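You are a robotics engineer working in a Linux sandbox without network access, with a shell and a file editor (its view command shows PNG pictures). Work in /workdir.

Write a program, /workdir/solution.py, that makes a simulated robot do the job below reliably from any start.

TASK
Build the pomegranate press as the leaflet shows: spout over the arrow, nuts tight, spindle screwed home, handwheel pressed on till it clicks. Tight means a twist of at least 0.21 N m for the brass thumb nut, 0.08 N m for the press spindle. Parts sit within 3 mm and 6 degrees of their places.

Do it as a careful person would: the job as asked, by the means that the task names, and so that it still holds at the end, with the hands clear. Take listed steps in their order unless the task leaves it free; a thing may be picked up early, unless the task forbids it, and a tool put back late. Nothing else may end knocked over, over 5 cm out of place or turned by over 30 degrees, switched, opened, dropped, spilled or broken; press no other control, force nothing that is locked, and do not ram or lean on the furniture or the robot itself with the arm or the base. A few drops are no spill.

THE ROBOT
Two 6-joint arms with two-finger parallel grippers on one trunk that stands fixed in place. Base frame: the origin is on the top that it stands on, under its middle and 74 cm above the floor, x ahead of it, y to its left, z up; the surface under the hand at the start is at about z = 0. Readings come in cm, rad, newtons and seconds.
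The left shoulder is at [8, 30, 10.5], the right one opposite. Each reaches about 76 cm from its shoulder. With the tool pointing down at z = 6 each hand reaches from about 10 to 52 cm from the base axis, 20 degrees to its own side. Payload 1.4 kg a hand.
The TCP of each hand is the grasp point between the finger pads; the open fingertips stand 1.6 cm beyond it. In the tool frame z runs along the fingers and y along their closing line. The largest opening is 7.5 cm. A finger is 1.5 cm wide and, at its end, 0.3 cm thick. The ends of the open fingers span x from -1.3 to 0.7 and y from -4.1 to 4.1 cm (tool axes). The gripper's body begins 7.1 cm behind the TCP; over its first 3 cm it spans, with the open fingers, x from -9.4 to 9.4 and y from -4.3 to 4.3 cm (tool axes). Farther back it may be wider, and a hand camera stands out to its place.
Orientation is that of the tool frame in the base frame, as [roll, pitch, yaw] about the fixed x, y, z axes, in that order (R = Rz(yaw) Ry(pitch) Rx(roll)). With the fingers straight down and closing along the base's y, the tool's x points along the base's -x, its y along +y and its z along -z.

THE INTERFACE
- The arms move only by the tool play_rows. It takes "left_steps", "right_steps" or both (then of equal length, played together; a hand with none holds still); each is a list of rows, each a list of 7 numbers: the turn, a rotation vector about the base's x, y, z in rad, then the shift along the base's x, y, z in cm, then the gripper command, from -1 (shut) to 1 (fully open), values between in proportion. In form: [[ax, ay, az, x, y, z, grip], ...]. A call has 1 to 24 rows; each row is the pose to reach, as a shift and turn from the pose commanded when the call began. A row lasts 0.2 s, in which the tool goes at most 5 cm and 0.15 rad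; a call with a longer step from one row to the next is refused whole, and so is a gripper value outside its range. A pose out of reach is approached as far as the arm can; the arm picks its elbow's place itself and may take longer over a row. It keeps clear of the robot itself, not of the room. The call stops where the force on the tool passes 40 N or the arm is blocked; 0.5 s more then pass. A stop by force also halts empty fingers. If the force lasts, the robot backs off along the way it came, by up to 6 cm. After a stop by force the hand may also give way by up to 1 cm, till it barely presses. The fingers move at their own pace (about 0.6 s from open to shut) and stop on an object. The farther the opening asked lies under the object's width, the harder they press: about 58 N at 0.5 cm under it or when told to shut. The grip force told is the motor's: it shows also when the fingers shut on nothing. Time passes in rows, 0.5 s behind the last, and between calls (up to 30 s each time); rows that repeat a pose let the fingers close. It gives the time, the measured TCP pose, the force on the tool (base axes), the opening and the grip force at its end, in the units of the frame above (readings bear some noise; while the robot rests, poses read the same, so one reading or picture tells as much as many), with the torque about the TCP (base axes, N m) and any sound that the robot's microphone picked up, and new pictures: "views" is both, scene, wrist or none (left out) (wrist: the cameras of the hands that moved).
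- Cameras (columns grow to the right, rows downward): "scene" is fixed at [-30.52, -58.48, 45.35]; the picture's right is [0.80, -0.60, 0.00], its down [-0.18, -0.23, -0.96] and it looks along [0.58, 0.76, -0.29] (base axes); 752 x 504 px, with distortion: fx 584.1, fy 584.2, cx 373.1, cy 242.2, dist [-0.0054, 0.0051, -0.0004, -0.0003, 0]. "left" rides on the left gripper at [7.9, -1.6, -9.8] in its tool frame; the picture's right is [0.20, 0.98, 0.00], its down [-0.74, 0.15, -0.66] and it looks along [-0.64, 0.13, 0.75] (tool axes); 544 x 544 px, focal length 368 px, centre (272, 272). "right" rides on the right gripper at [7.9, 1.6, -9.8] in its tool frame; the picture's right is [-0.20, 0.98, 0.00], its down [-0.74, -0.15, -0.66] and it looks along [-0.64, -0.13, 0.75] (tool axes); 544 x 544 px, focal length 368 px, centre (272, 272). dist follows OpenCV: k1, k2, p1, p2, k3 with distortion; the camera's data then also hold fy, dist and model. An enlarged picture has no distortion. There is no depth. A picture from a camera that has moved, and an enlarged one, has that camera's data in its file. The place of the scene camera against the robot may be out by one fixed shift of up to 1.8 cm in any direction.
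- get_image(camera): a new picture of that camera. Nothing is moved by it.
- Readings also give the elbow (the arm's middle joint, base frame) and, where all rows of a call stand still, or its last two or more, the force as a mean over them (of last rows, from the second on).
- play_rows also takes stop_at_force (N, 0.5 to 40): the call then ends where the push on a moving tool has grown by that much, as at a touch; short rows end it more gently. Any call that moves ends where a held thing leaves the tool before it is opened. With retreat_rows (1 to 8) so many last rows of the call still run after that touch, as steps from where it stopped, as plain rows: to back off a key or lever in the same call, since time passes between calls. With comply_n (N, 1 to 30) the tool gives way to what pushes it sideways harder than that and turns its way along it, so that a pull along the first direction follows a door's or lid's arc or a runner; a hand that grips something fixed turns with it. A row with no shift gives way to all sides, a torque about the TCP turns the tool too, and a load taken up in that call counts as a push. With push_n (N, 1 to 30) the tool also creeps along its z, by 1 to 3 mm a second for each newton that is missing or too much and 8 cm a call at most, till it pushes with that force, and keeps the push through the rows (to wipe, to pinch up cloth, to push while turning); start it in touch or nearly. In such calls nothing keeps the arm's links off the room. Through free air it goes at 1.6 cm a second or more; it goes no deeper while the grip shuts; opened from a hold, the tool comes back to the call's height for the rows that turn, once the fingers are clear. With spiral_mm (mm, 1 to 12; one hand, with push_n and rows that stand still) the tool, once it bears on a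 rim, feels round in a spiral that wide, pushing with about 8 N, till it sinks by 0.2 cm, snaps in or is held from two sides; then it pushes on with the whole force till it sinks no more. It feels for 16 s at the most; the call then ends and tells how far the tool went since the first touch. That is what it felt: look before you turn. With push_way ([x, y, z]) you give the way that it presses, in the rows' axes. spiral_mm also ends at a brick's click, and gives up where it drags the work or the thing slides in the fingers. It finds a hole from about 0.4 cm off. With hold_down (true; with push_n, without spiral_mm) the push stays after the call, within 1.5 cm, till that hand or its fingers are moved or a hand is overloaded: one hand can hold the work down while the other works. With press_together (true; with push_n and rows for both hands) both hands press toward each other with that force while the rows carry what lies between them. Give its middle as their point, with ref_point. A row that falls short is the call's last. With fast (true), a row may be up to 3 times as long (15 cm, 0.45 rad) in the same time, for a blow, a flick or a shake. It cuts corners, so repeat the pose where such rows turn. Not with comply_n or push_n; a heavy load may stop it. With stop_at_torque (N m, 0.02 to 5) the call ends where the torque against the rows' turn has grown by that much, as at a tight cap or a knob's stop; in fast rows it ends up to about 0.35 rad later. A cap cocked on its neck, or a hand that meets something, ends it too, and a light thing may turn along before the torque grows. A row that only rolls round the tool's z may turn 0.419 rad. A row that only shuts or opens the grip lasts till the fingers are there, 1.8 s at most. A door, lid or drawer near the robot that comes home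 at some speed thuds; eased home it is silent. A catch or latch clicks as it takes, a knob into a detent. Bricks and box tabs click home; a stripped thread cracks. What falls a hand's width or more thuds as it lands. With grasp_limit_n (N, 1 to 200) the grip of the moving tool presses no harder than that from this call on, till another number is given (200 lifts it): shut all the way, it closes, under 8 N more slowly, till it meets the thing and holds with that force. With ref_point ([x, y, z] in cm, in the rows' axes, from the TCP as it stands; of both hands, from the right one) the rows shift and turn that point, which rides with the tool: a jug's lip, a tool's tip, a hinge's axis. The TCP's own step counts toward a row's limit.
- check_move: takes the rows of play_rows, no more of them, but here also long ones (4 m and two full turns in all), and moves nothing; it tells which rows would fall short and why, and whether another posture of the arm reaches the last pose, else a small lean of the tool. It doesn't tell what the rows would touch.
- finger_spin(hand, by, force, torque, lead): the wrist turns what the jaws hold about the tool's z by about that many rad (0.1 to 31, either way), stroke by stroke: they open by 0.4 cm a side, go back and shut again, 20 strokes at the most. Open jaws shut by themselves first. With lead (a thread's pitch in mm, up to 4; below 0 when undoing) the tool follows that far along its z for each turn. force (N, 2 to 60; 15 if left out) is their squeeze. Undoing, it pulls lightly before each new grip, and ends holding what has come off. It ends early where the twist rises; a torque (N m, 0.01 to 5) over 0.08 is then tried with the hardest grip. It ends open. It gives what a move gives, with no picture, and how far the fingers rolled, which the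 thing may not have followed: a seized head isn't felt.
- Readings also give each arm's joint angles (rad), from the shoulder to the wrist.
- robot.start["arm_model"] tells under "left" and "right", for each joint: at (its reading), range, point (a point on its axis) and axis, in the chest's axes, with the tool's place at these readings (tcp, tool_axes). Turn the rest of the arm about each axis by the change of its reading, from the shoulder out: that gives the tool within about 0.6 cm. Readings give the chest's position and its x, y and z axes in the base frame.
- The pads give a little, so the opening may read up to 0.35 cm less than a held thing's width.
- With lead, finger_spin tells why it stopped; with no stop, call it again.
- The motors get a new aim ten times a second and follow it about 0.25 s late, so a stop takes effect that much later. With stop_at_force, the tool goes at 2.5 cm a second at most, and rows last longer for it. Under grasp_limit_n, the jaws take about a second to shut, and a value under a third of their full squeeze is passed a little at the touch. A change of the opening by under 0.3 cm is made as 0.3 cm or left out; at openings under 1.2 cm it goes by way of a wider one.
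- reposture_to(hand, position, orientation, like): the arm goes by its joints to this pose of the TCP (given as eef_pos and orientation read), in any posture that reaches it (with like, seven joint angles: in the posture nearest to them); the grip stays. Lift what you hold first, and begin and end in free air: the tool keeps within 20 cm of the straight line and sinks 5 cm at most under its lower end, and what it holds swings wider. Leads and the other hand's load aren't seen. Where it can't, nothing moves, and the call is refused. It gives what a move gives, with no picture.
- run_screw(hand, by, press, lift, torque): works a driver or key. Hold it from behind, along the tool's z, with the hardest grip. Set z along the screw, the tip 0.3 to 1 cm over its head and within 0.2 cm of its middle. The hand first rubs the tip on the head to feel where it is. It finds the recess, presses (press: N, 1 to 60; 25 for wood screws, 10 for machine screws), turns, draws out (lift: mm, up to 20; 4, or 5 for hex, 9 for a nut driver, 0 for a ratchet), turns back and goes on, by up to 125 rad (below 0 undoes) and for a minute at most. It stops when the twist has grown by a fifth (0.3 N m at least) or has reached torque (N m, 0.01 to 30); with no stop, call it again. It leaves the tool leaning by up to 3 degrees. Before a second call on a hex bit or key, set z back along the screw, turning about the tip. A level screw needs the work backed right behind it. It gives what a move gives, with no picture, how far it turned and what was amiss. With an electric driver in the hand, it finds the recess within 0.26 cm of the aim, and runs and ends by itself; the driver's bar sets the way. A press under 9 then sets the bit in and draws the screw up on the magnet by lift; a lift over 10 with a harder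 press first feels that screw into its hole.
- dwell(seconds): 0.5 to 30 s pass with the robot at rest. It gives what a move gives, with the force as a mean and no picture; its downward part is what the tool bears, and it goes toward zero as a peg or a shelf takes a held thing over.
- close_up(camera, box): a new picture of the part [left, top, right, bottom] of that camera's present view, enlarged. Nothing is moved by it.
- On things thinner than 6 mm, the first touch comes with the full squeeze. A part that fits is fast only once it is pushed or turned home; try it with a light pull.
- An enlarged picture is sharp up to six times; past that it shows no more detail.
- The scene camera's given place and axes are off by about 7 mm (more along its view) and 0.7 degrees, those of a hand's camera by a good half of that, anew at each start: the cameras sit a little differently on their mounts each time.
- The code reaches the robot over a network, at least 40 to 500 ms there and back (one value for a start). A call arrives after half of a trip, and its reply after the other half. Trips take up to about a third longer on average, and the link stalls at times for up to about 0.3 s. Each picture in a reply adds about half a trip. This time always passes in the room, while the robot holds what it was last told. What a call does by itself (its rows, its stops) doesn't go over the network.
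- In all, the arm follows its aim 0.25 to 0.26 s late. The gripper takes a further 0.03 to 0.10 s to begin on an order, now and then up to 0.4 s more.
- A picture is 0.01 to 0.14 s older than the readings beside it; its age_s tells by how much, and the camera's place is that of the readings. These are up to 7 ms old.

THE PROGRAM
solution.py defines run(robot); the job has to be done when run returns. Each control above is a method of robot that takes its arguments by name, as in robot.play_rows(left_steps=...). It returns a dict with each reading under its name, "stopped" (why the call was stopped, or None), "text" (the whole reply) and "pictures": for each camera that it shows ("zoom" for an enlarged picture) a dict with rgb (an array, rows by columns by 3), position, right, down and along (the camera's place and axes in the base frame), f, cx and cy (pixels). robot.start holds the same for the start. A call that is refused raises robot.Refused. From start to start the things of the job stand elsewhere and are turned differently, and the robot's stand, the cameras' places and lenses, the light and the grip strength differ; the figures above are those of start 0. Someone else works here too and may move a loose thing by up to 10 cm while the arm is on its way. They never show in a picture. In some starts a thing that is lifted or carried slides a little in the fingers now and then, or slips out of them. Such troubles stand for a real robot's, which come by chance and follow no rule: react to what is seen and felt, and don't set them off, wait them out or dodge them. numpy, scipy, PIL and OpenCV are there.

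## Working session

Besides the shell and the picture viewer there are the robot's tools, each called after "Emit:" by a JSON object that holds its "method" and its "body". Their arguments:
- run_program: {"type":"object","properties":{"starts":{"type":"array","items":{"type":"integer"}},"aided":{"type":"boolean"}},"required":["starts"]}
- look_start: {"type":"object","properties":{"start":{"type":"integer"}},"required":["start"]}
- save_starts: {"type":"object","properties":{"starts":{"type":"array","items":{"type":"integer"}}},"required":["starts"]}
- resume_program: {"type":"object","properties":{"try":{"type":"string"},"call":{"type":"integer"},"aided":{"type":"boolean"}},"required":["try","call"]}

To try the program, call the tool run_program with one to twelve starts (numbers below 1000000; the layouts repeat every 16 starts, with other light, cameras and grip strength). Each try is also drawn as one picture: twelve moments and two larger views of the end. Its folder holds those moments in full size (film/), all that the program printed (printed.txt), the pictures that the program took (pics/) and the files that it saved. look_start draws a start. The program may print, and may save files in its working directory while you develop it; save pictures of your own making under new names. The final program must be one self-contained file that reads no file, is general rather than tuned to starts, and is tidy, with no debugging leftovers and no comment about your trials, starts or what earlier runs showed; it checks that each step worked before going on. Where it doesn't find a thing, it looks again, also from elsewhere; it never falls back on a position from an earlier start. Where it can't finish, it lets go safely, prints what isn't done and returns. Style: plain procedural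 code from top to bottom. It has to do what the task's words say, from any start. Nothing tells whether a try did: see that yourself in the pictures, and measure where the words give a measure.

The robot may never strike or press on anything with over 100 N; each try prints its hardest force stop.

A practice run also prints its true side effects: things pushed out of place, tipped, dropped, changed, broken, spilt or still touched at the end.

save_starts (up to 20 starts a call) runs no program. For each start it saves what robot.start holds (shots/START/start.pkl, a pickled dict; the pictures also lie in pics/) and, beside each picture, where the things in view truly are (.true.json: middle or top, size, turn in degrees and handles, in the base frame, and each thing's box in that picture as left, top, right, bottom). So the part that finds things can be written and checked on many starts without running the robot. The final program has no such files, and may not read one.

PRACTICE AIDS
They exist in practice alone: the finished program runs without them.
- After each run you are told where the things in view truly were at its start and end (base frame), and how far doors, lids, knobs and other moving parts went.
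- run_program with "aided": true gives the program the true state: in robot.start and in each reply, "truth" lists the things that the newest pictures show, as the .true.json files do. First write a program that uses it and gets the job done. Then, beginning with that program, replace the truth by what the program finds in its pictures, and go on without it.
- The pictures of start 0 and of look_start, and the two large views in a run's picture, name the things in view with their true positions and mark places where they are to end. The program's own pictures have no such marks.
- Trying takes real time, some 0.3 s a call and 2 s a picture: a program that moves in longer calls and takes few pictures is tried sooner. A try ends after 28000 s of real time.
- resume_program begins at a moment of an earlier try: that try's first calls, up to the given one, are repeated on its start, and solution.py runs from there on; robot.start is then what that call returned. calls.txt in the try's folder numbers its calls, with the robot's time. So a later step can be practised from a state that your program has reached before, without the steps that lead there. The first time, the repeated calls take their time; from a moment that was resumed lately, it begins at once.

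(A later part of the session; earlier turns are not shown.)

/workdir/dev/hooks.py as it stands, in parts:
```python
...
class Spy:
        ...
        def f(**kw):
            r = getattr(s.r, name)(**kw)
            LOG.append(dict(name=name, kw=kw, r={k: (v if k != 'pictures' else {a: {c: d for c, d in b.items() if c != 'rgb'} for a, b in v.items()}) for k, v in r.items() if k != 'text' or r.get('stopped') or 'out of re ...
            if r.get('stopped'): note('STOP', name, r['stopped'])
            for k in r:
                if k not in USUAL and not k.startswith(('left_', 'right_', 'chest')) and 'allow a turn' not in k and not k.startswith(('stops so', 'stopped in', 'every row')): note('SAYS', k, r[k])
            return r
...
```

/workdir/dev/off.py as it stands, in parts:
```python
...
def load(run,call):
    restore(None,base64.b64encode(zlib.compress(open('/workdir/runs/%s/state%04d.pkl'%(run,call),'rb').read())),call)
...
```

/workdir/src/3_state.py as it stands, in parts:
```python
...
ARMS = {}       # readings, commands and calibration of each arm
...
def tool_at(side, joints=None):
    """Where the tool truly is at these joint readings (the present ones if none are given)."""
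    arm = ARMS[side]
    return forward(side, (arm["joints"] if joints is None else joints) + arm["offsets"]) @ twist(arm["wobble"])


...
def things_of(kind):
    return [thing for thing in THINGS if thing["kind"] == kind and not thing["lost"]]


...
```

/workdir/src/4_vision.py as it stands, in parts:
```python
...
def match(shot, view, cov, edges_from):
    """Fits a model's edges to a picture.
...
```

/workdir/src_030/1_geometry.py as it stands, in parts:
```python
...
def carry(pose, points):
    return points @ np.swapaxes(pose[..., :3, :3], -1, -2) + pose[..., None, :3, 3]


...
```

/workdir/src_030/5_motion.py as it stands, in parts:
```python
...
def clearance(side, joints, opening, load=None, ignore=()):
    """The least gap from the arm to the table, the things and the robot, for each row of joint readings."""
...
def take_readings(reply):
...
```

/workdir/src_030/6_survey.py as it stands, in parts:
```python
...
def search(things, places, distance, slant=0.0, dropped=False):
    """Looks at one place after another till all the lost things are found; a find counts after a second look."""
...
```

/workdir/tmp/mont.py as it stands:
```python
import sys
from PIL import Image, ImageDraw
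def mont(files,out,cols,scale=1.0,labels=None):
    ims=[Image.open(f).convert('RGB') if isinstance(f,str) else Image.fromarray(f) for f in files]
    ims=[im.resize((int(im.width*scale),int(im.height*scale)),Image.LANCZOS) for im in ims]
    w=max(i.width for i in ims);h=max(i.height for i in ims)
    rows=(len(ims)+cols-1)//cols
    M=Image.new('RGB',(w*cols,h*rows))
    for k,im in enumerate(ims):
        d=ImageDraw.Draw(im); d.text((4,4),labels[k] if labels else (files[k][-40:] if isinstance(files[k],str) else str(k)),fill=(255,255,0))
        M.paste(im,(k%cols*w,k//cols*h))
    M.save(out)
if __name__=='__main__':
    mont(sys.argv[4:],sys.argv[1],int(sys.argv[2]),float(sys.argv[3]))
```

```bash
cd /workdir; cat > tmp/c6.py <<'EOF'
import re,glob,numpy as np
for d in sorted(glob.glob('/workdir/runs/03[01]_*')):
    L=open(d+'/notes.txt').read().splitlines(); s=[]; out=[]
    for l in L+['0: turning']:
        m=re.match(r'\d+: stroke \S+ (\S+) .*turned (\S+) (\w+)',l)
        if m: s.append(('%.0f'%float(m[2]))+('*' if m[3]=='stopped' else ''))
        if 'turning' in l and s:
            k=[i for i,x in enumerate(s) if '*' in x]
            t=s[k[0]:] if k else []
            if len(t)>4: out.append('%d+'%k[0]+' '.join(t))
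            s=[]
    if out: print(d[-6:],' | '.join(out)[:330])
EOF
python tmp/c6.py; tmp/N 031_start115 118 135 150 | head -5;  grep -E "^(12[6-9]|13[0-9]|14[0-6]):   settle" runs/031_start115/notes.txt | cut -c1-100; tmp/N 031_start119 945 1003 150
```

```text
art105 10+52* 130 130 43* 40* 131 130 36* 127* 0* 1* | 0+15* 18* 2* 16* 1* 2*
art108 19+14* 22* 24* 24* 2* 24* 25* 1* 1* | 19+16* 25* 2* 34* 0* 1*
tart72 20+12* 22* 23* 24* 24* 25* 26* 26* 26* 27* 27* 27* 27* 28* 2* 3*
tart98 19+11* 17* 20* 20* 3* 30* 1* 1* | 16+12* 21* 25* 9* 2*
art112 18+87* 3* 29* 1* 2*
art115 16+121* 15* 15* 16* 1* 17* 17* 17* 18* 18* 18* 2* 18* 18* 19* 1* 2*
art118 17+116* 15* 5* 22* 1* 2*
art123 17+19* 16* 17* 17* 17* 17* 6* 17* 1* 20* 19* 2* 19* 2* 20* 19* 2* 20* 19* | 0+4* 14* 16* 16* 17* 19* 18* 19* 19* 19* 20* 19* 21* 20* 21* 21* 24* 21* 21* 22* 70* 112 1* 30* 28* 2* 28* 2* 27* 29* 29* 29* 28* 32* 28* 32*
art138 16+57* 18* 7* 21* 23* 25* 10* 9*
123: before grip [-0.   -0.   -0.   -0.03 -0.03  0.04]
126: in hand [-0.01  0.   -0.04  0.03 -0.02  0.01] 2.37
131: line up [ 0.23 -0.09 -0.13] [-0.12  0.13  0.09] T[29.9, 27.8, 12.4] y-135.0 t0
129:   settle [-0.26  0.2  -0.24] 0.83 [ 0.48 -0.42 -0.66 -0.19  0.48  0.41] [0.21 0.62 0.5  0.09 0.
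130:   settle [-0.06 -0.1   0.1 ] 0.10 [ 0.35 -0.44 -0.53 -0.33  0.49  0.28] [0.2  0.63 0.43 0.17 0.
131:   settle [-0.11 -0.13  4.94] 0.28 [ 0.35 -0.44 -0.53 -0.33  0.49  0.28] [0.2  0.63 0.43 0.17 0.
132:   settle [-0.05 -0.11  0.39] 0.34 [ 0.19 -0.15 -0.16 -0.77  0.54  0.03] [0.26 0.68 0.48 0.24 0.
133:   settle [-0.04 -0.19  0.31] 0.68 [ 0.2   0.04  0.04 -1.02  0.89  0.07] [0.26 0.7  0.51 0.27 0.
134:   settle [-0.02 -0.14  0.31] 0.57 [ 0.2   0.21  0.2  -1.22  1.06  0.11] [0.26 0.72 0.53 0.29 0.
136:   settle [-0.1  -0.14  0.37] 0.84 [ 0.15  0.37  0.35 -1.39  1.19  0.11] [0.25 0.74 0.54 0.3  0.
137:   settle [-0.07 -0.22  0.35] 0.96 [ 0.19  0.64  0.48 -1.61  1.44  0.24] [0.28 0.76 0.55 0.31 0.
138:   settle [-0.08 -0.22  0.34] 0.92 [ 0.21  0.92  0.6  -1.82  1.7   0.33] [0.29 0.77 0.56 0.33 0.
139:   settle [-0.07 -0.2   0.36] 0.76 [ 0.17  1.2   0.72 -2.03  1.88  0.38] [0.28 0.79 0.56 0.34 0.
141:   settle [-0.09 -0.11  0.39] 0.68 [ 0.16  1.47  0.83 -2.23  2.07  0.44] [0.28 0.8  0.57 0.35 0.
142:   settle [-0.07 -0.14  0.24] 0.55 [ 0.18  1.61  0.96 -2.44  2.26  0.49] [0.28 0.81 0.58 0.36 0.
143:   settle [-0.07 -0.12  0.22] 0.44 [ 0.19  1.72  1.08 -2.63  2.41  0.54] [0.29 0.82 0.58 0.37 0.
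144:   settle [-0.07 -0.12  0.25] 0.42 [ 0.18  1.85  1.21 -2.83  2.54  0.56] [0.28 0.82 0.59 0.38 0.
945: line up [0.41 0.16 0.  ] [-0.03  0.23 -0.39] 
950: line up [-0.14 -0.31  0.  ] [0.08 0.13 0.16] 
955: line up [ 0.39  0.36 -0.  ] [-0.21 -0.04 -0.2 ] 
960: line up [ 0.08 -0.87 -0.  ] [ 0.07 -0.13  0.27] 
963: line up [ 0.04 -0.28 -0.  ] [-0.02 -0.11  0.02] 
964: sink 0.10 [ 0.07 -0.43 -0.  ] [0.08 0.01 0.33]  F[1.0, 2.4, -0.8] M[0.02, -0.06, 0.01] w2.69
965: SAYS the right tool went since the first touch [0.02, 0.07, -0.1]
966: spiral [ -0.25 -12.31  -0.  ] [1.27 0.05 0.1 ]  F[-1.4, -3.8, -3.6] M[0.09, -0.05, 0.01] w2.69
969: line up [ 0.13 -0.32 -0.  ] [-0.02 -0.18  0.08] 
974: line up [ 0.77  6.54 -0.  ] [-0.64  0.12  0.93] 
978: line up [-0.14  0.87 -0.  ] [-0.18  0.16 -0.08] 
979: sink 0.10 [-0.17 -0.74 -0.  ] [0.19 0.02 0.49]  F[1.6, 6.6, 1.1] M[-0.06, -0.03, -0.07] w2.69
980: SAYS the right tool went since the first touch [0.02, 0.06, -0.08]
981: spiral [  0.28 -12.17  -0.  ] [ 1.32  0.32 -0.03]  F[0.2, -1.8, -0.5] M[-0.02, 0.03, 0.08] w2.69
987: line up [ 0.74  1.15 -0.  ] [ 0.3  -0.01 -2.11] 
992: line up [-0.35 -2.32  0.  ] [-0.12  0.01  1.67] 
997: line up [ 0.33 -0.37  0.  ] [-0.15  0.11  0.33] 
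998: sink 0.10 [-0.86 -0.59 -0.  ] [ 0.16 -0.44  0.21]  F[1.3, 2.8, 2.1] M[0.0, -0.01, -0.04] w2.69
999: sink 0.30 [-0.87 -0.88 -0.  ] [ 0.1  -0.22  0.33]  F[2.6, 5.9, 1.7] M[-0.11, -0.07, -0.03] w2.69
1000: sink 0 [-0.71 -0.55  0.  ] [ 0.12 -0.2   0.18]  F[-2.6, -5.9, -3.3] M[0.02, -0.11, -0.02] w2.69
1003: RESULT spindle [ 1.27  0.45 -0.  ] [-0.16 -0.16 -0.26]  T[30.5, 27.5, 16.8] y-93.0 t0
1003: turning 0 [ 0.   -0.52  0.   -0.42  0.    5.53] 4.00
```

```bash
cd /workdir; tmp/N 031_start116 672 700 150 | grep "line\|sink\|spiral\|plan\|in hand"; echo; tmp/N 031_start122 815 850 150 | grep "line\|sink\|spiral\|plan\|in hand"; echo; tmp/N 031_start115 612 640 150 | grep "line\|sink\|spiral\|plan\|in hand"; tmp/N 031_start115 105 120 150 | grep plan;  grep stroke runs/031_start123/notes.txt | sed -n '18,75p' | sed -E 's/.*turned ([0-9]+)\S* (s|F).*(y-?[0-9]+).*M\[[^,]*, [^,]*, ([^]]*)\] (w[0-9.]+).*/\1\2:\3:\5/' | tr '\n' ' '; grep -c crack runs/031_*/calls.txt runs/031_*/notes.txt | grep -v ":0"
```

```text
693: in hand [-0.01 -0.01 -0.01 -0.25  0.    0.27] 2.55
699: line up [ 0.3  -0.39  0.  ] [-0.06  0.1   0.03] T[59.1, 1.3, 1.0] y-140.0 t0

838: in hand [-0.   -0.02 -0.   -0.39  0.01  0.36] 2.64
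844: line up [ 0.04 -0.63  0.  ] [-0.07  0.05  0.06] T[14.1, -3.9, 4.1] y-178.0 t90
849: line up [0.   0.01 0.  ] [-0.08 -0.03 -0.02] T[14.2, -4.0, 2.2] y-179.0 t91
850: sink 0.20 [-0.2  -0.57 -0.  ] [-0.11 -0.06  0.22] T[14.3, -3.7, 1.4] y-178.0 t90 F[1.4, -0.6, 2.6] M[-0.09, 0.04, 0.02] w2.64

632: in hand [-0.    0.01 -0.   -0.1  -0.    0.24] 2.67
638: line up [-0.51  0.52 -0.  ] [-0.04 -0.19  0.05] T[29.7, 37.2, 22.3] y-69.0 t1
112: plan floor 0 1.61 0.68 grasp [-0.24 -0.05 -2.74 -1.24  4.36  2.23] False
76s:y-95:w2.57 11s:y-95:w2.67 1s:y-95:w2.53 124F:y158:w2.57 124F:y31:w2.69 124F:y-93:w2.75 124F:y145:w2.7 124F:y23:w2.57 124F:y-104:w2.65 124F:y131:w2.74 124F:y9:w2.7 124F:y-112:w2.57 124F:y121:w2.69 124F:y-3:w2.74 124F:y-126:w2.7 129F:y113:w2.57 129F:y-20:w2.58 129F:y-153:w2.62 129F:y75:w2.65 129F:y-55:w2.7 18s:y-75:w2.74 16s:y-89:w2.53 17s:y-91:w2.53 17s:y-90:w2.52 16s:y-91:w2.53 17s:y-91:w2.53 6s:y-91:w2.65 17s:y-91:w2.53 1s:y-91:w2.69 19s:y-92:w2.53 18s:y-92:w2.52 1s:y-92:w2.69 19s:y-92:w2.53 2s:y-92:w2.69 19s:y-92:w2.53 18s:y-92:w2.52 2s:y-92:w2.69 19s:y-92:w2.53 19s:y-92:w2.52 4s:y-92:w2.7 14s:y-93:w2.53 15s:y-93:w2.53 16s:y-94:w2.53 16s:y-95:w2.53 18s:y-96:w2.53 18s:y-96:w2.53 19s:y-96:w2.53 18s:y-96:w2.53 18s:y-96:w2.55 19s:y-97:w2.53 19s:y-97:w2.53 20s:y-97:w2.53 19s:y-97:w2.53 21s:y-98:w2.53 20s:y-98:w2.53 23s:y-98:w2.55 21s:y-98:w2.53 21s:y-99:w2.55 
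```

```bash
cd /workdir; R=runs/031_start115; python tmp/mont.py tmp/m.png 3 0.8 $R/v0146.jpg runs/031_start116/v0691.jpg runs/031_start122/v0836.jpg 2>&1 | tail -1; ls runs/031_start116/v06[89]* runs/031_start122/v08[23]* | sed 's/.*v//' | tr '\n' ' '
```

```text
FileNotFoundError: [Errno 2] No such file or directory: 'runs/031_start116/v0691.jpg'
0686.jpg 0693.jpg 0696.jpg 0699.jpg 0821.jpg 0823.jpg 0831.jpg 0838.jpg 
```

```bash
cd /workdir; grep -n "def hand_balls" -B16 -A16 src/*.py | cut -d- -f3- | cut -c1-200; ls runs/031_start115/state0[01]*; cat > tmp/f1.py <<'EOF'
exec(open('/workdir/dev/off.py').read())
run='031_start115'; st=sorted(int(f[-8:-4]) for f in glob.glob(f'/workdir/runs/{run}/state*.pkl'))
load(run,[s for s in st if s>150][0]); log=pickle.load(open(f'/workdir/runs/{run}/log.pkl','rb'))['log']
load(run,[s for s in st if s<150][-1]); base=things_of('base')[0]
for c in (132,134,139,144,147):
    take_readings(log[c-1]['r']); T=tool_at('left'); tips=carry(base['pose'],np.array([[-9.2,0,19.6],[9.2,0,19.6]]))
    print(c,T[:3,3],carry(inv(T),tips).round(1).tolist(),clearance('left',ARMS['left']['joints'],2.4,None,things_of('floor')+things_of('pan')))
EOF
OMP_NUM_THREADS=1 python tmp/f1.py
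```

```text
def tool_jacobian(side, joints):
    """The tool's twist, in its own frame, for each joint."""
    return untwist(inv(forward(side, joints)) @ forward(side, joints + 1e-5 * np.eye(6))).T / 1e-5


# ---------------------------------------------------------------- the gripper's shape

# Cuts through a finger in the tool frame: z, back x, front x, thickness.
FINGER = np.array([[1.56, -0.5, 0.58, 0.27], [0.0, -1.78, 0.67, 0.47], [-1.36, -2.9, 0.74, 0.66],
                   [-3.27, -4.5, 0.79, 1.4], [-5.0, -7.3, 0.82, 2.2], [-5.7, -8.6, 0.82, 2.6],
                   [-7.1, -8.6, 0.82, 2.6]])


@functools.lru_cache(maxsize=None)
src/1_geometry.py:132:def hand_balls(side, opening):
    """Balls (x, y, z, radius) that fill the gripper and its camera."""
    balls = []
    for z in (1.42, 1.05, 0.65, 0.2, -0.3, -0.85, -1.6, -2.5, -3.5, -4.6, -6.1):
        back, front, thick = (np.interp(-z, -FINGER[:, 0], FINGER[:, k]) for k in (1, 2, 3))
        radius, count = thick / 2, int((front - back - thick) / (0.25 + thick * 0.6)) + 2
        balls += [(x, sign * (opening / 2 + radius), z, radius) for sign in (1, -1)
                  for x in np.linspace(back + radius, front - radius, count)]
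    balls += [(x, y, -8.3, 1.8) for x in (-7.8, -5.5, -3.1, -0.8) for y in (-2.8, 0, 2.8)]
    balls += [(-4.4, 0, z, 3.7) for z in (-11.5, -14.0, -16.6)]
    balls += [(x, -0.2 * x * SIDES[side], z, r) for x, z, r in ((2.5, -12, 1.4), (5.5, -11.3, 1.4), (8.6, -10.6, 2.1))]
    return np.array(balls)


@functools.lru_cache(maxsize=None)
def hand_hulls(opening):
    """The gripper as convex pieces, each given by its planes."""
runs/031_start115/state0073.pkl
runs/031_start115/state0112.pkl
runs/031_start115/state0173.pkl
132 [24.72 26.53  9.32] [[6.4, 7.9, -11.6], [-10.6, 1.5, -8.5]] [0.78]
134 [24.74 26.53  9.25] [[6.4, 7.8, -11.8], [-10.6, 1.5, -8.5]] [0.81]
139 [24.73 26.44  9.21] [[6.5, 7.8, -11.8], [-10.5, 1.6, -8.6]] [0.67]
144 [24.75 26.44  9.08] [[6.5, 7.8, -11.9], [-10.5, 1.6, -8.8]] [0.64]
147 [24.92 26.46  8.78] [[6.4, 7.8, -12.2], [-10.6, 1.6, -8.9]] [0.74]
```

```bash
cd /workdir; cat > tmp/c7.py <<'EOF'
import re,glob,numpy as np
for d in sorted(glob.glob('/workdir/runs/029_*')+glob.glob('/workdir/runs/03[01]_*')):
    L=open(d+'/notes.txt').read().splitlines(); last=-99; ctx=''; ep=None; out=[]
    for l in L:
        w=l.split()
        if len(w)>2 and w[1] in('plan','turning'): kind=w[2]; ctx='pick' if w[1]=='plan' else 'turn'
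        if ' in hand ' in l: ctx='held'
        m=re.match(r'(\d+):   settle \[([^\]]*)\] (\S+) \[([^\]]*)\]',l)
        if m:
            a=np.abs(np.array(m[4].split(),float)); c=int(m[1])
            if a.max()>1.5:
                if c-last>25: ep=[c,kind,ctx,0,0,'']; out.append(ep)
                last=c; ep[4]+=1
                if a.max()>ep[3]: ep[3]=round(float(a.max()),1); ep[5]='j%d miss %s'%(a.argmax(),m[2].split())
    for e in out: print(d[-12:],*e)
EOF
python tmp/c7.py | tr -d "'," | cut -c1-120
```

```text
/029_start67 680 nut pick 2.0 2 j3 miss [0.05 -0.06 0.39]
/029_start69 532 bar held 3.0 36 j3 miss [-0.3 0.07 0.02]
/029_start72 137 plunger pick 1.7 6 j2 miss [0.06 -0.05 0.11]
/029_start72 1121 bar held 2.5 36 j4 miss [-0.1 -0.05 -0.03]
/029_start72 1367 bar held 3.0 4 j1 miss [0.06 0.18 -1.]
/029_start84 668 nut pick 2.7 4 j3 miss [0.04 -0.02 0.41]
/029_start91 479 bar held 2.0 15 j3 miss [0.04 -0.02 -1.07]
030_start101 148 floor held 2.0 4 j4 miss [-0.47 0.94 -0.57]
030_start103 943 nut pick 3.0 5 j3 miss [0.14 -0.03 0.31]
030_start103 1108 nut pick 3.0 10 j2 miss [0.09 0.19 0.8]
030_start104 901 bar pick 2.7 15 j4 miss [0.01 0.02 -0.07]
030_start105 570 bar held 2.7 8 j4 miss [0.07 0.06 -0.24]
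030_start105 685 nut pick 1.6 1 j2 miss [-0.01 -0.18 0.21]
030_start106 678 washer held 1.8 3 j3 miss [0.04 0.11 -0.04]
/030_start72 942 bar held 2.7 10 j4 miss [-0.11 0.03 -0.18]
/030_start98 605 bar held 1.6 6 j3 miss [-0.07 0.04 0.08]
/030_start98 723 nut pick 1.6 4 j3 miss [-0.03 0.01 0.19]
/030_start98 920 nut pick 2.4 3 j3 miss [-0.05 -0.01 0.18]
031_start114 549 bar held 2.3 7 j4 miss [-0.05 0.06 0.04]
031_start114 604 washer held 3.0 10 j3 miss [-0.22 0.24 0.01]
031_start115 137 floor held 3.0 11 j3 miss [0.57 0.28 -0.44]
031_start116 687 nut pick 2.5 3 j3 miss [0.01 -0.09 0.38]
031_start116 1077 spindle held 1.7 4 j2 miss [0.29 -0.51 -0.64]
031_start119 948 spindle held 1.6 1 j2 miss [-0.11 -0.11 0.22]
031_start119 984 spindle held 3.0 7 j1 miss [0.27 0.09 -2.11]
031_start121 598 bar held 2.4 8 j4 miss [-0.01 -0.02 -0.01]
031_start122 832 nut pick 2.7 3 j3 miss [0.01 -0.04 0.46]
031_start123 1406 spindle held 1.8 15 j2 miss [0.02 0.11 -0.28]
031_start138 762 bar held 2.1 5 j4 miss [-0.04 0.03 0.05]
```

```bash
cd /workdir; cat > tmp/c8.py <<'EOF'
import re,glob,numpy as np,collections
n=collections.Counter()
for d in sorted(glob.glob('/workdir/runs/029_*')+glob.glob('/workdir/runs/03[01]_*')):
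    L=open(d+'/notes.txt').read().splitlines(); cur=None
    for i,l in enumerate(L):
        m=re.match(r'\d+: plan (\w+) (\d) ([\d.]+) .*grasp \[\s*\S+\s+(\S+).*\] (False)?',l)
        if m: cur=dict(kind=m[1],side=m[2],cost=m[3],pitch=m[4],ev=[],direct=bool(m[5]),at=l.split(':')[0])
        if cur and cur['kind'] in('nut','spindle','wheel') and cur['direct']:
            t=re.search(r'T\[(\S+), (\S+), (\S+)\]',l)
            if 'line up' in l: cur['T']=np.array(t.groups(),float) if t else None
            m=re.match(r'\d+: (sink 0.10|spiral) \[([^\]]*)\] \[([^\]]*)\]',l)
            if m: cur['ev'].append((m[1][:2],np.array(m[2].split(),float),np.array(m[3].split(),float),cur.get('T')))
            if 'RESULT' in l or 'TROUBLE' in l:
                n[cur['kind']]+=1
                if len(cur['ev'])>1:
                    P=np.array(t.groups(),float) if t and 'RESULT' in l and cur['kind']!='spindle' else None
                    sh=np.array([6,30 if cur['side']=='0' else -30])
                    def al(T):
                        if P is None or T is None: return ''
                        u=(P[:2]-sh)/np.linalg.norm(P[:2]-sh); e=T[:2]-P[:2]; return '(%.2f,%.2f)'%(e@u,e[0]*u[1]-e[1]*u[0])
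                    print(d[-12:].replace('start',''),cur['kind'],'LR'[int(cur['side'])],cur['pitch'],' '.join('si %.2f%s'%(b[2],al(T)) if k=='si' else 'sp[%.0fdeg %.1f z%.2f]'%(np.linalg.norm(a),np.linalg.norm(b[:2]),b[2]) for k,a,b,T in cur['ev']),'' if 'RESULT' in l else 'TROUBLE')
                cur=None
print(n)
EOF
python tmp/c8.py | cut -c1-200
```

```text
/029_79 nut L 0.52 si 0.62(0.00,-0.00) sp[4deg 0.0 z-0.03] 
/029_79 spindle L 1.05 si 0.32 sp[3deg 0.3 z-0.09] 
/029_80 nut L 0.52 si 0.69(0.10,0.03) sp[3deg 0.0 z0.10] 
/029_81 nut L 0.52 si 0.49(0.00,0.00) sp[1deg 0.1 z-0.05] 
/029_86 nut L 0.52 si 0.65(0.03,-0.10) sp[2deg 0.0 z0.05] 
/029_86 nut L 0.52 si 0.66(0.00,0.00) sp[4deg 0.1 z0.03] 
/029_86 wheel L -0.7 si 0.54 sp[2deg 0.1 z-0.18] 
/029_91 spindle L -0.7 si 0.57 sp[1deg 0.2 z0.01] 
030_103 nut L 0.52 si 1.02 sp[5deg 1.2 z0.77] si 0.98 sp[4deg 1.1 z0.74] si 1.10 sp[4deg 0.8 z0.41] si 1.01 sp[5deg 1.4 z0.80] TROUBLE
030_103 nut L 0.7 si 0.81 sp[6deg 1.0 z0.76] si 0.71 sp[8deg 1.1 z0.65] si 0.54 sp[9deg 0.7 z0.58] si 0.42 sp[6deg 1.2 z0.30] TROUBLE
030_103 nut L 0.7 si 0.59 sp[6deg 1.2 z0.44] si 0.64 sp[4deg 0.9 z-0.06] si 0.60 sp[6deg 1.6 z0.15] si 0.57 sp[6deg 1.3 z0.43] TROUBLE
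030_105 wheel L -0.52 si 0.70 sp[5deg 0.9 z0.91] si 0.74 sp[5deg 0.5 z0.88] si -0.01 
030_109 wheel L 0.7 si 0.58 sp[3deg 0.1 z0.17] 
/030_72 nut L -0.7 si 0.75(0.00,0.00) sp[1deg 0.1 z0.13] 
/030_72 wheel L 0.7 si 0.62 sp[2deg 0.1 z0.19] 
/030_98 wheel L -0.52 si 0.56 sp[2deg 0.1 z0.03] 
031_112 spindle L 0.87 si 0.30 sp[1deg 0.1 z-0.20] 
031_115 nut L 0.7 si 0.50(0.00,0.00) sp[2deg 0.1 z-0.01] 
031_119 nut L 0.52 si 0.73(0.10,0.03) sp[3deg 0.2 z0.24] 
031_119 spindle R -1.05 si 0.33 sp[12deg 1.3 z0.10] si 0.49 sp[12deg 1.4 z-0.03] si 0.21 
031_122 nut L 0.87 si 0.53(-0.04,0.14) sp[2deg 0.2 z-0.04] 
031_122 nut R 0.52 si 0.54(0.08,-0.06) sp[1deg 0.1 z-0.04] 
031_122 wheel L 0.7 si 0.74 sp[4deg 0.0 z0.23] 
031_123 wheel L -0.7 si 0.55 sp[8deg 0.1 z0.29] 
031_138 nut R 0.7 si 0.75(14.14,-11.78) sp[9deg 0.4 z1.05] si -0.15(14.14,-11.78) 
031_138 spindle R 1.05 si 0.31 sp[6deg 0.6 z-0.16] si 0.71 sp[7deg 0.9 z2.05] si 0.28 
Counter({'nut': 69, 'spindle': 30, 'wheel': 29})
```

```bash
cd /workdir; sed -n 1,126p src/3_state.py; grep -n '"lost"\] = True\|lost=True' src/*.py | cut -c1-150
```

```text
# ---------------------------------------------------------------- what is known

WORLD = {}      # the robot, the filter's covariance and a few settings
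ARMS = {}       # readings, commands and calibration of each arm
THINGS = []     # what has been found, each with its pose
WOBBLE = np.repeat([0.25 * DEG, 0.13], 3)       # the part of the hand's error that changes with posture


class Trouble(Exception):
    """A step has not worked."""


def add_states(spread):
    """Gives the filter further unknowns; returns where they begin."""
    count = len(WORLD["cov"])
    WORLD["cov"] = np.pad(WORLD["cov"], (0, len(spread)))
    WORLD["cov"][count:, count:] = np.diag(np.square(spread))
    return count


def begin(robot):
    WORLD.update(robot=robot, cov=np.zeros((0, 0)), random=np.random.default_rng(0), keep_out=[], decoys=[], heard="")
    THINGS.clear()
    for side in SIDES:
        # Unknowns of an arm: joint offsets, wobble of the hand, place of the camera.
        first = add_states(np.r_[np.array([1.2, 1.2, 1.2, 2.5, 2.5, 3.0]) * DEG, WOBBLE, [0.4 * DEG] * 3, 0.3, 0.3, 0.5])
        read = read_pose(robot.start, side)
        ARMS[side] = dict(first=first, offsets=np.zeros(6), wobble=np.zeros(6), mount=MOUNT[side], load=None,
                          joints=inverse(side, read), seen_at=inverse(side, read), command=read, grip=7.5, opening=7.5,
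                          lead=np.tile([0, 0.33 * DEG], (6, 1)), lead_cov=np.tile(np.diag([0.3 * DEG, 0.2 * DEG]) ** 2, (6, 1, 1)),
                          way=np.zeros(6), astray=False, shunned=[],
                          origin=robot.start["pictures"][side]["position"] - (read @ MOUNT[side])[:3, 3])


def read_pose(reply, side):
    pose = shift(*reply[side + "_eef_pos"])
    pose[:3, :3] = Rotation.from_euler("xyz", reply[side + "_orientation"]).as_matrix()
    return pose


def tool_at(side, joints=None):
    """Where the tool truly is at these joint readings (the present ones if none are given)."""
    arm = ARMS[side]
    return forward(side, (arm["joints"] if joints is None else joints) + arm["offsets"]) @ twist(arm["wobble"])


def joints_for(side, tool):
    """The joint readings at which the tool truly has this pose."""
    return inverse(side, tool @ inv(twist(ARMS[side]["wobble"]))) - ARMS[side]["offsets"]


def pose_of(thing):
    """A held thing's pose is kept in the tool frame, any other in the base frame."""
    return tool_at(thing["hand"]) @ thing["pose"] if thing["hand"] else thing["pose"]


def middle_of(kind, pose):
    return carry(pose, KINDS[kind]["middle"][None])[0]


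def spread_of(pose, tilt, spin, flat, tall):
    """Covariance of a pose in its own frame, from spreads along the axes of its parent frame."""
    axes = np.kron(np.eye(2), pose[:3, :3])
    return axes.T @ np.diag(np.square([tilt * DEG, tilt * DEG, spin * DEG, flat, flat, tall])) @ axes


def set_pose(thing, pose, cov, hand=None):
    """Starts a thing's pose afresh."""
    own = slice(thing["first"], thing["first"] + 6)
    WORLD["cov"][own] = WORLD["cov"][:, own] = 0
    thing.update(pose=pose, hand=hand, lost=False)
    loosen(thing, cov)


def loosen(thing, cov):
    """Makes a thing's pose less certain; the spin of a round thing is no unknown."""
    own, free = slice(thing["first"], thing["first"] + 6), np.ones(6)
    free[2] = KINDS[thing["kind"]]["folds"] != ROUND
    WORLD["cov"][own, own] += cov * np.outer(free, free)


def add_thing(kind, pose, cov):
    THINGS.append(dict(kind=kind, first=add_states(np.zeros(6)), placed=False, fixed=False, strayed=False, misses=0,
                       presses=0, seen_from=np.zeros(3)))
    set_pose(THINGS[-1], pose, cov)
    return THINGS[-1]


def tie(thing, pose, rates, hand=None):
    """Gives a thing a pose whose error follows the filter's other unknowns at these rates."""
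    own, shared = slice(thing["first"], thing["first"] + 6), rates @ WORLD["cov"]
    shared[:, own] = shared @ rates.T
    WORLD["cov"][own], WORLD["cov"][:, own] = shared, shared.T
    thing.update(pose=pose, hand=hand)


def attach(anchor, kind, offset, spreads):
    """Adds a thing that lies at this offset from another, give or take the spreads."""
    thing = add_thing(kind, np.eye(4), np.zeros((6, 6)))
    tie(thing, anchor["pose"] @ offset, adjoint(inv(offset)) @ own_rates(anchor["first"]))
    loosen(thing, spread_of(thing["pose"], *spreads))
    return thing


def jostle(spin, flat):
    """A push may have moved the press on the table, with all that is fitted to it."""
    base, rates = things_of("base")[0], np.zeros((len(WORLD["cov"]), 6))
    for thing in [base] + [thing for thing in THINGS if thing["placed"]]:
        rates[thing["first"]:thing["first"] + 6] = adjoint(inv(thing["pose"]) @ base["pose"])
    WORLD["cov"] += rates @ spread_of(base["pose"], 0, spin, flat, 0) @ rates.T


def own_rates(first):
    return np.eye(len(WORLD["cov"]))[first:first + 6]


def things_of(kind):
    return [thing for thing in THINGS if thing["kind"] == kind and not thing["lost"]]


def obstacles(ignore=()):
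    """The solids and poses of the robot's body and of all known things that stand about."""
    return [(ROBOT_BODY, np.eye(4))] + [(KINDS[thing["kind"]]["solids"], thing["pose"]) for thing in THINGS
                                        if not (thing["hand"] or thing["lost"] or any(thing is other for other in ignore))]
src/4_vision.py:349:    thing["lost"] = True
src/6_survey.py:41:        thing["lost"] = True
src/6_survey.py:46:    thing["lost"] = True
src/6_survey.py:62:                thing["lost"] = True
src/6_survey.py:69:    thing["lost"] = True
src/7_handling.py:215:        thing.update(pose=pose_of(thing), hand=None, lost=True)
src/7_handling.py:478:    thing.update(pose=pull @ thing["pose"], lost=True)
src/8_assembly.py:68:            thing["lost"] = True
src/8_assembly.py:114:        thing["lost"] = True
src/8_assembly.py:169:                thing["lost"] = True
```

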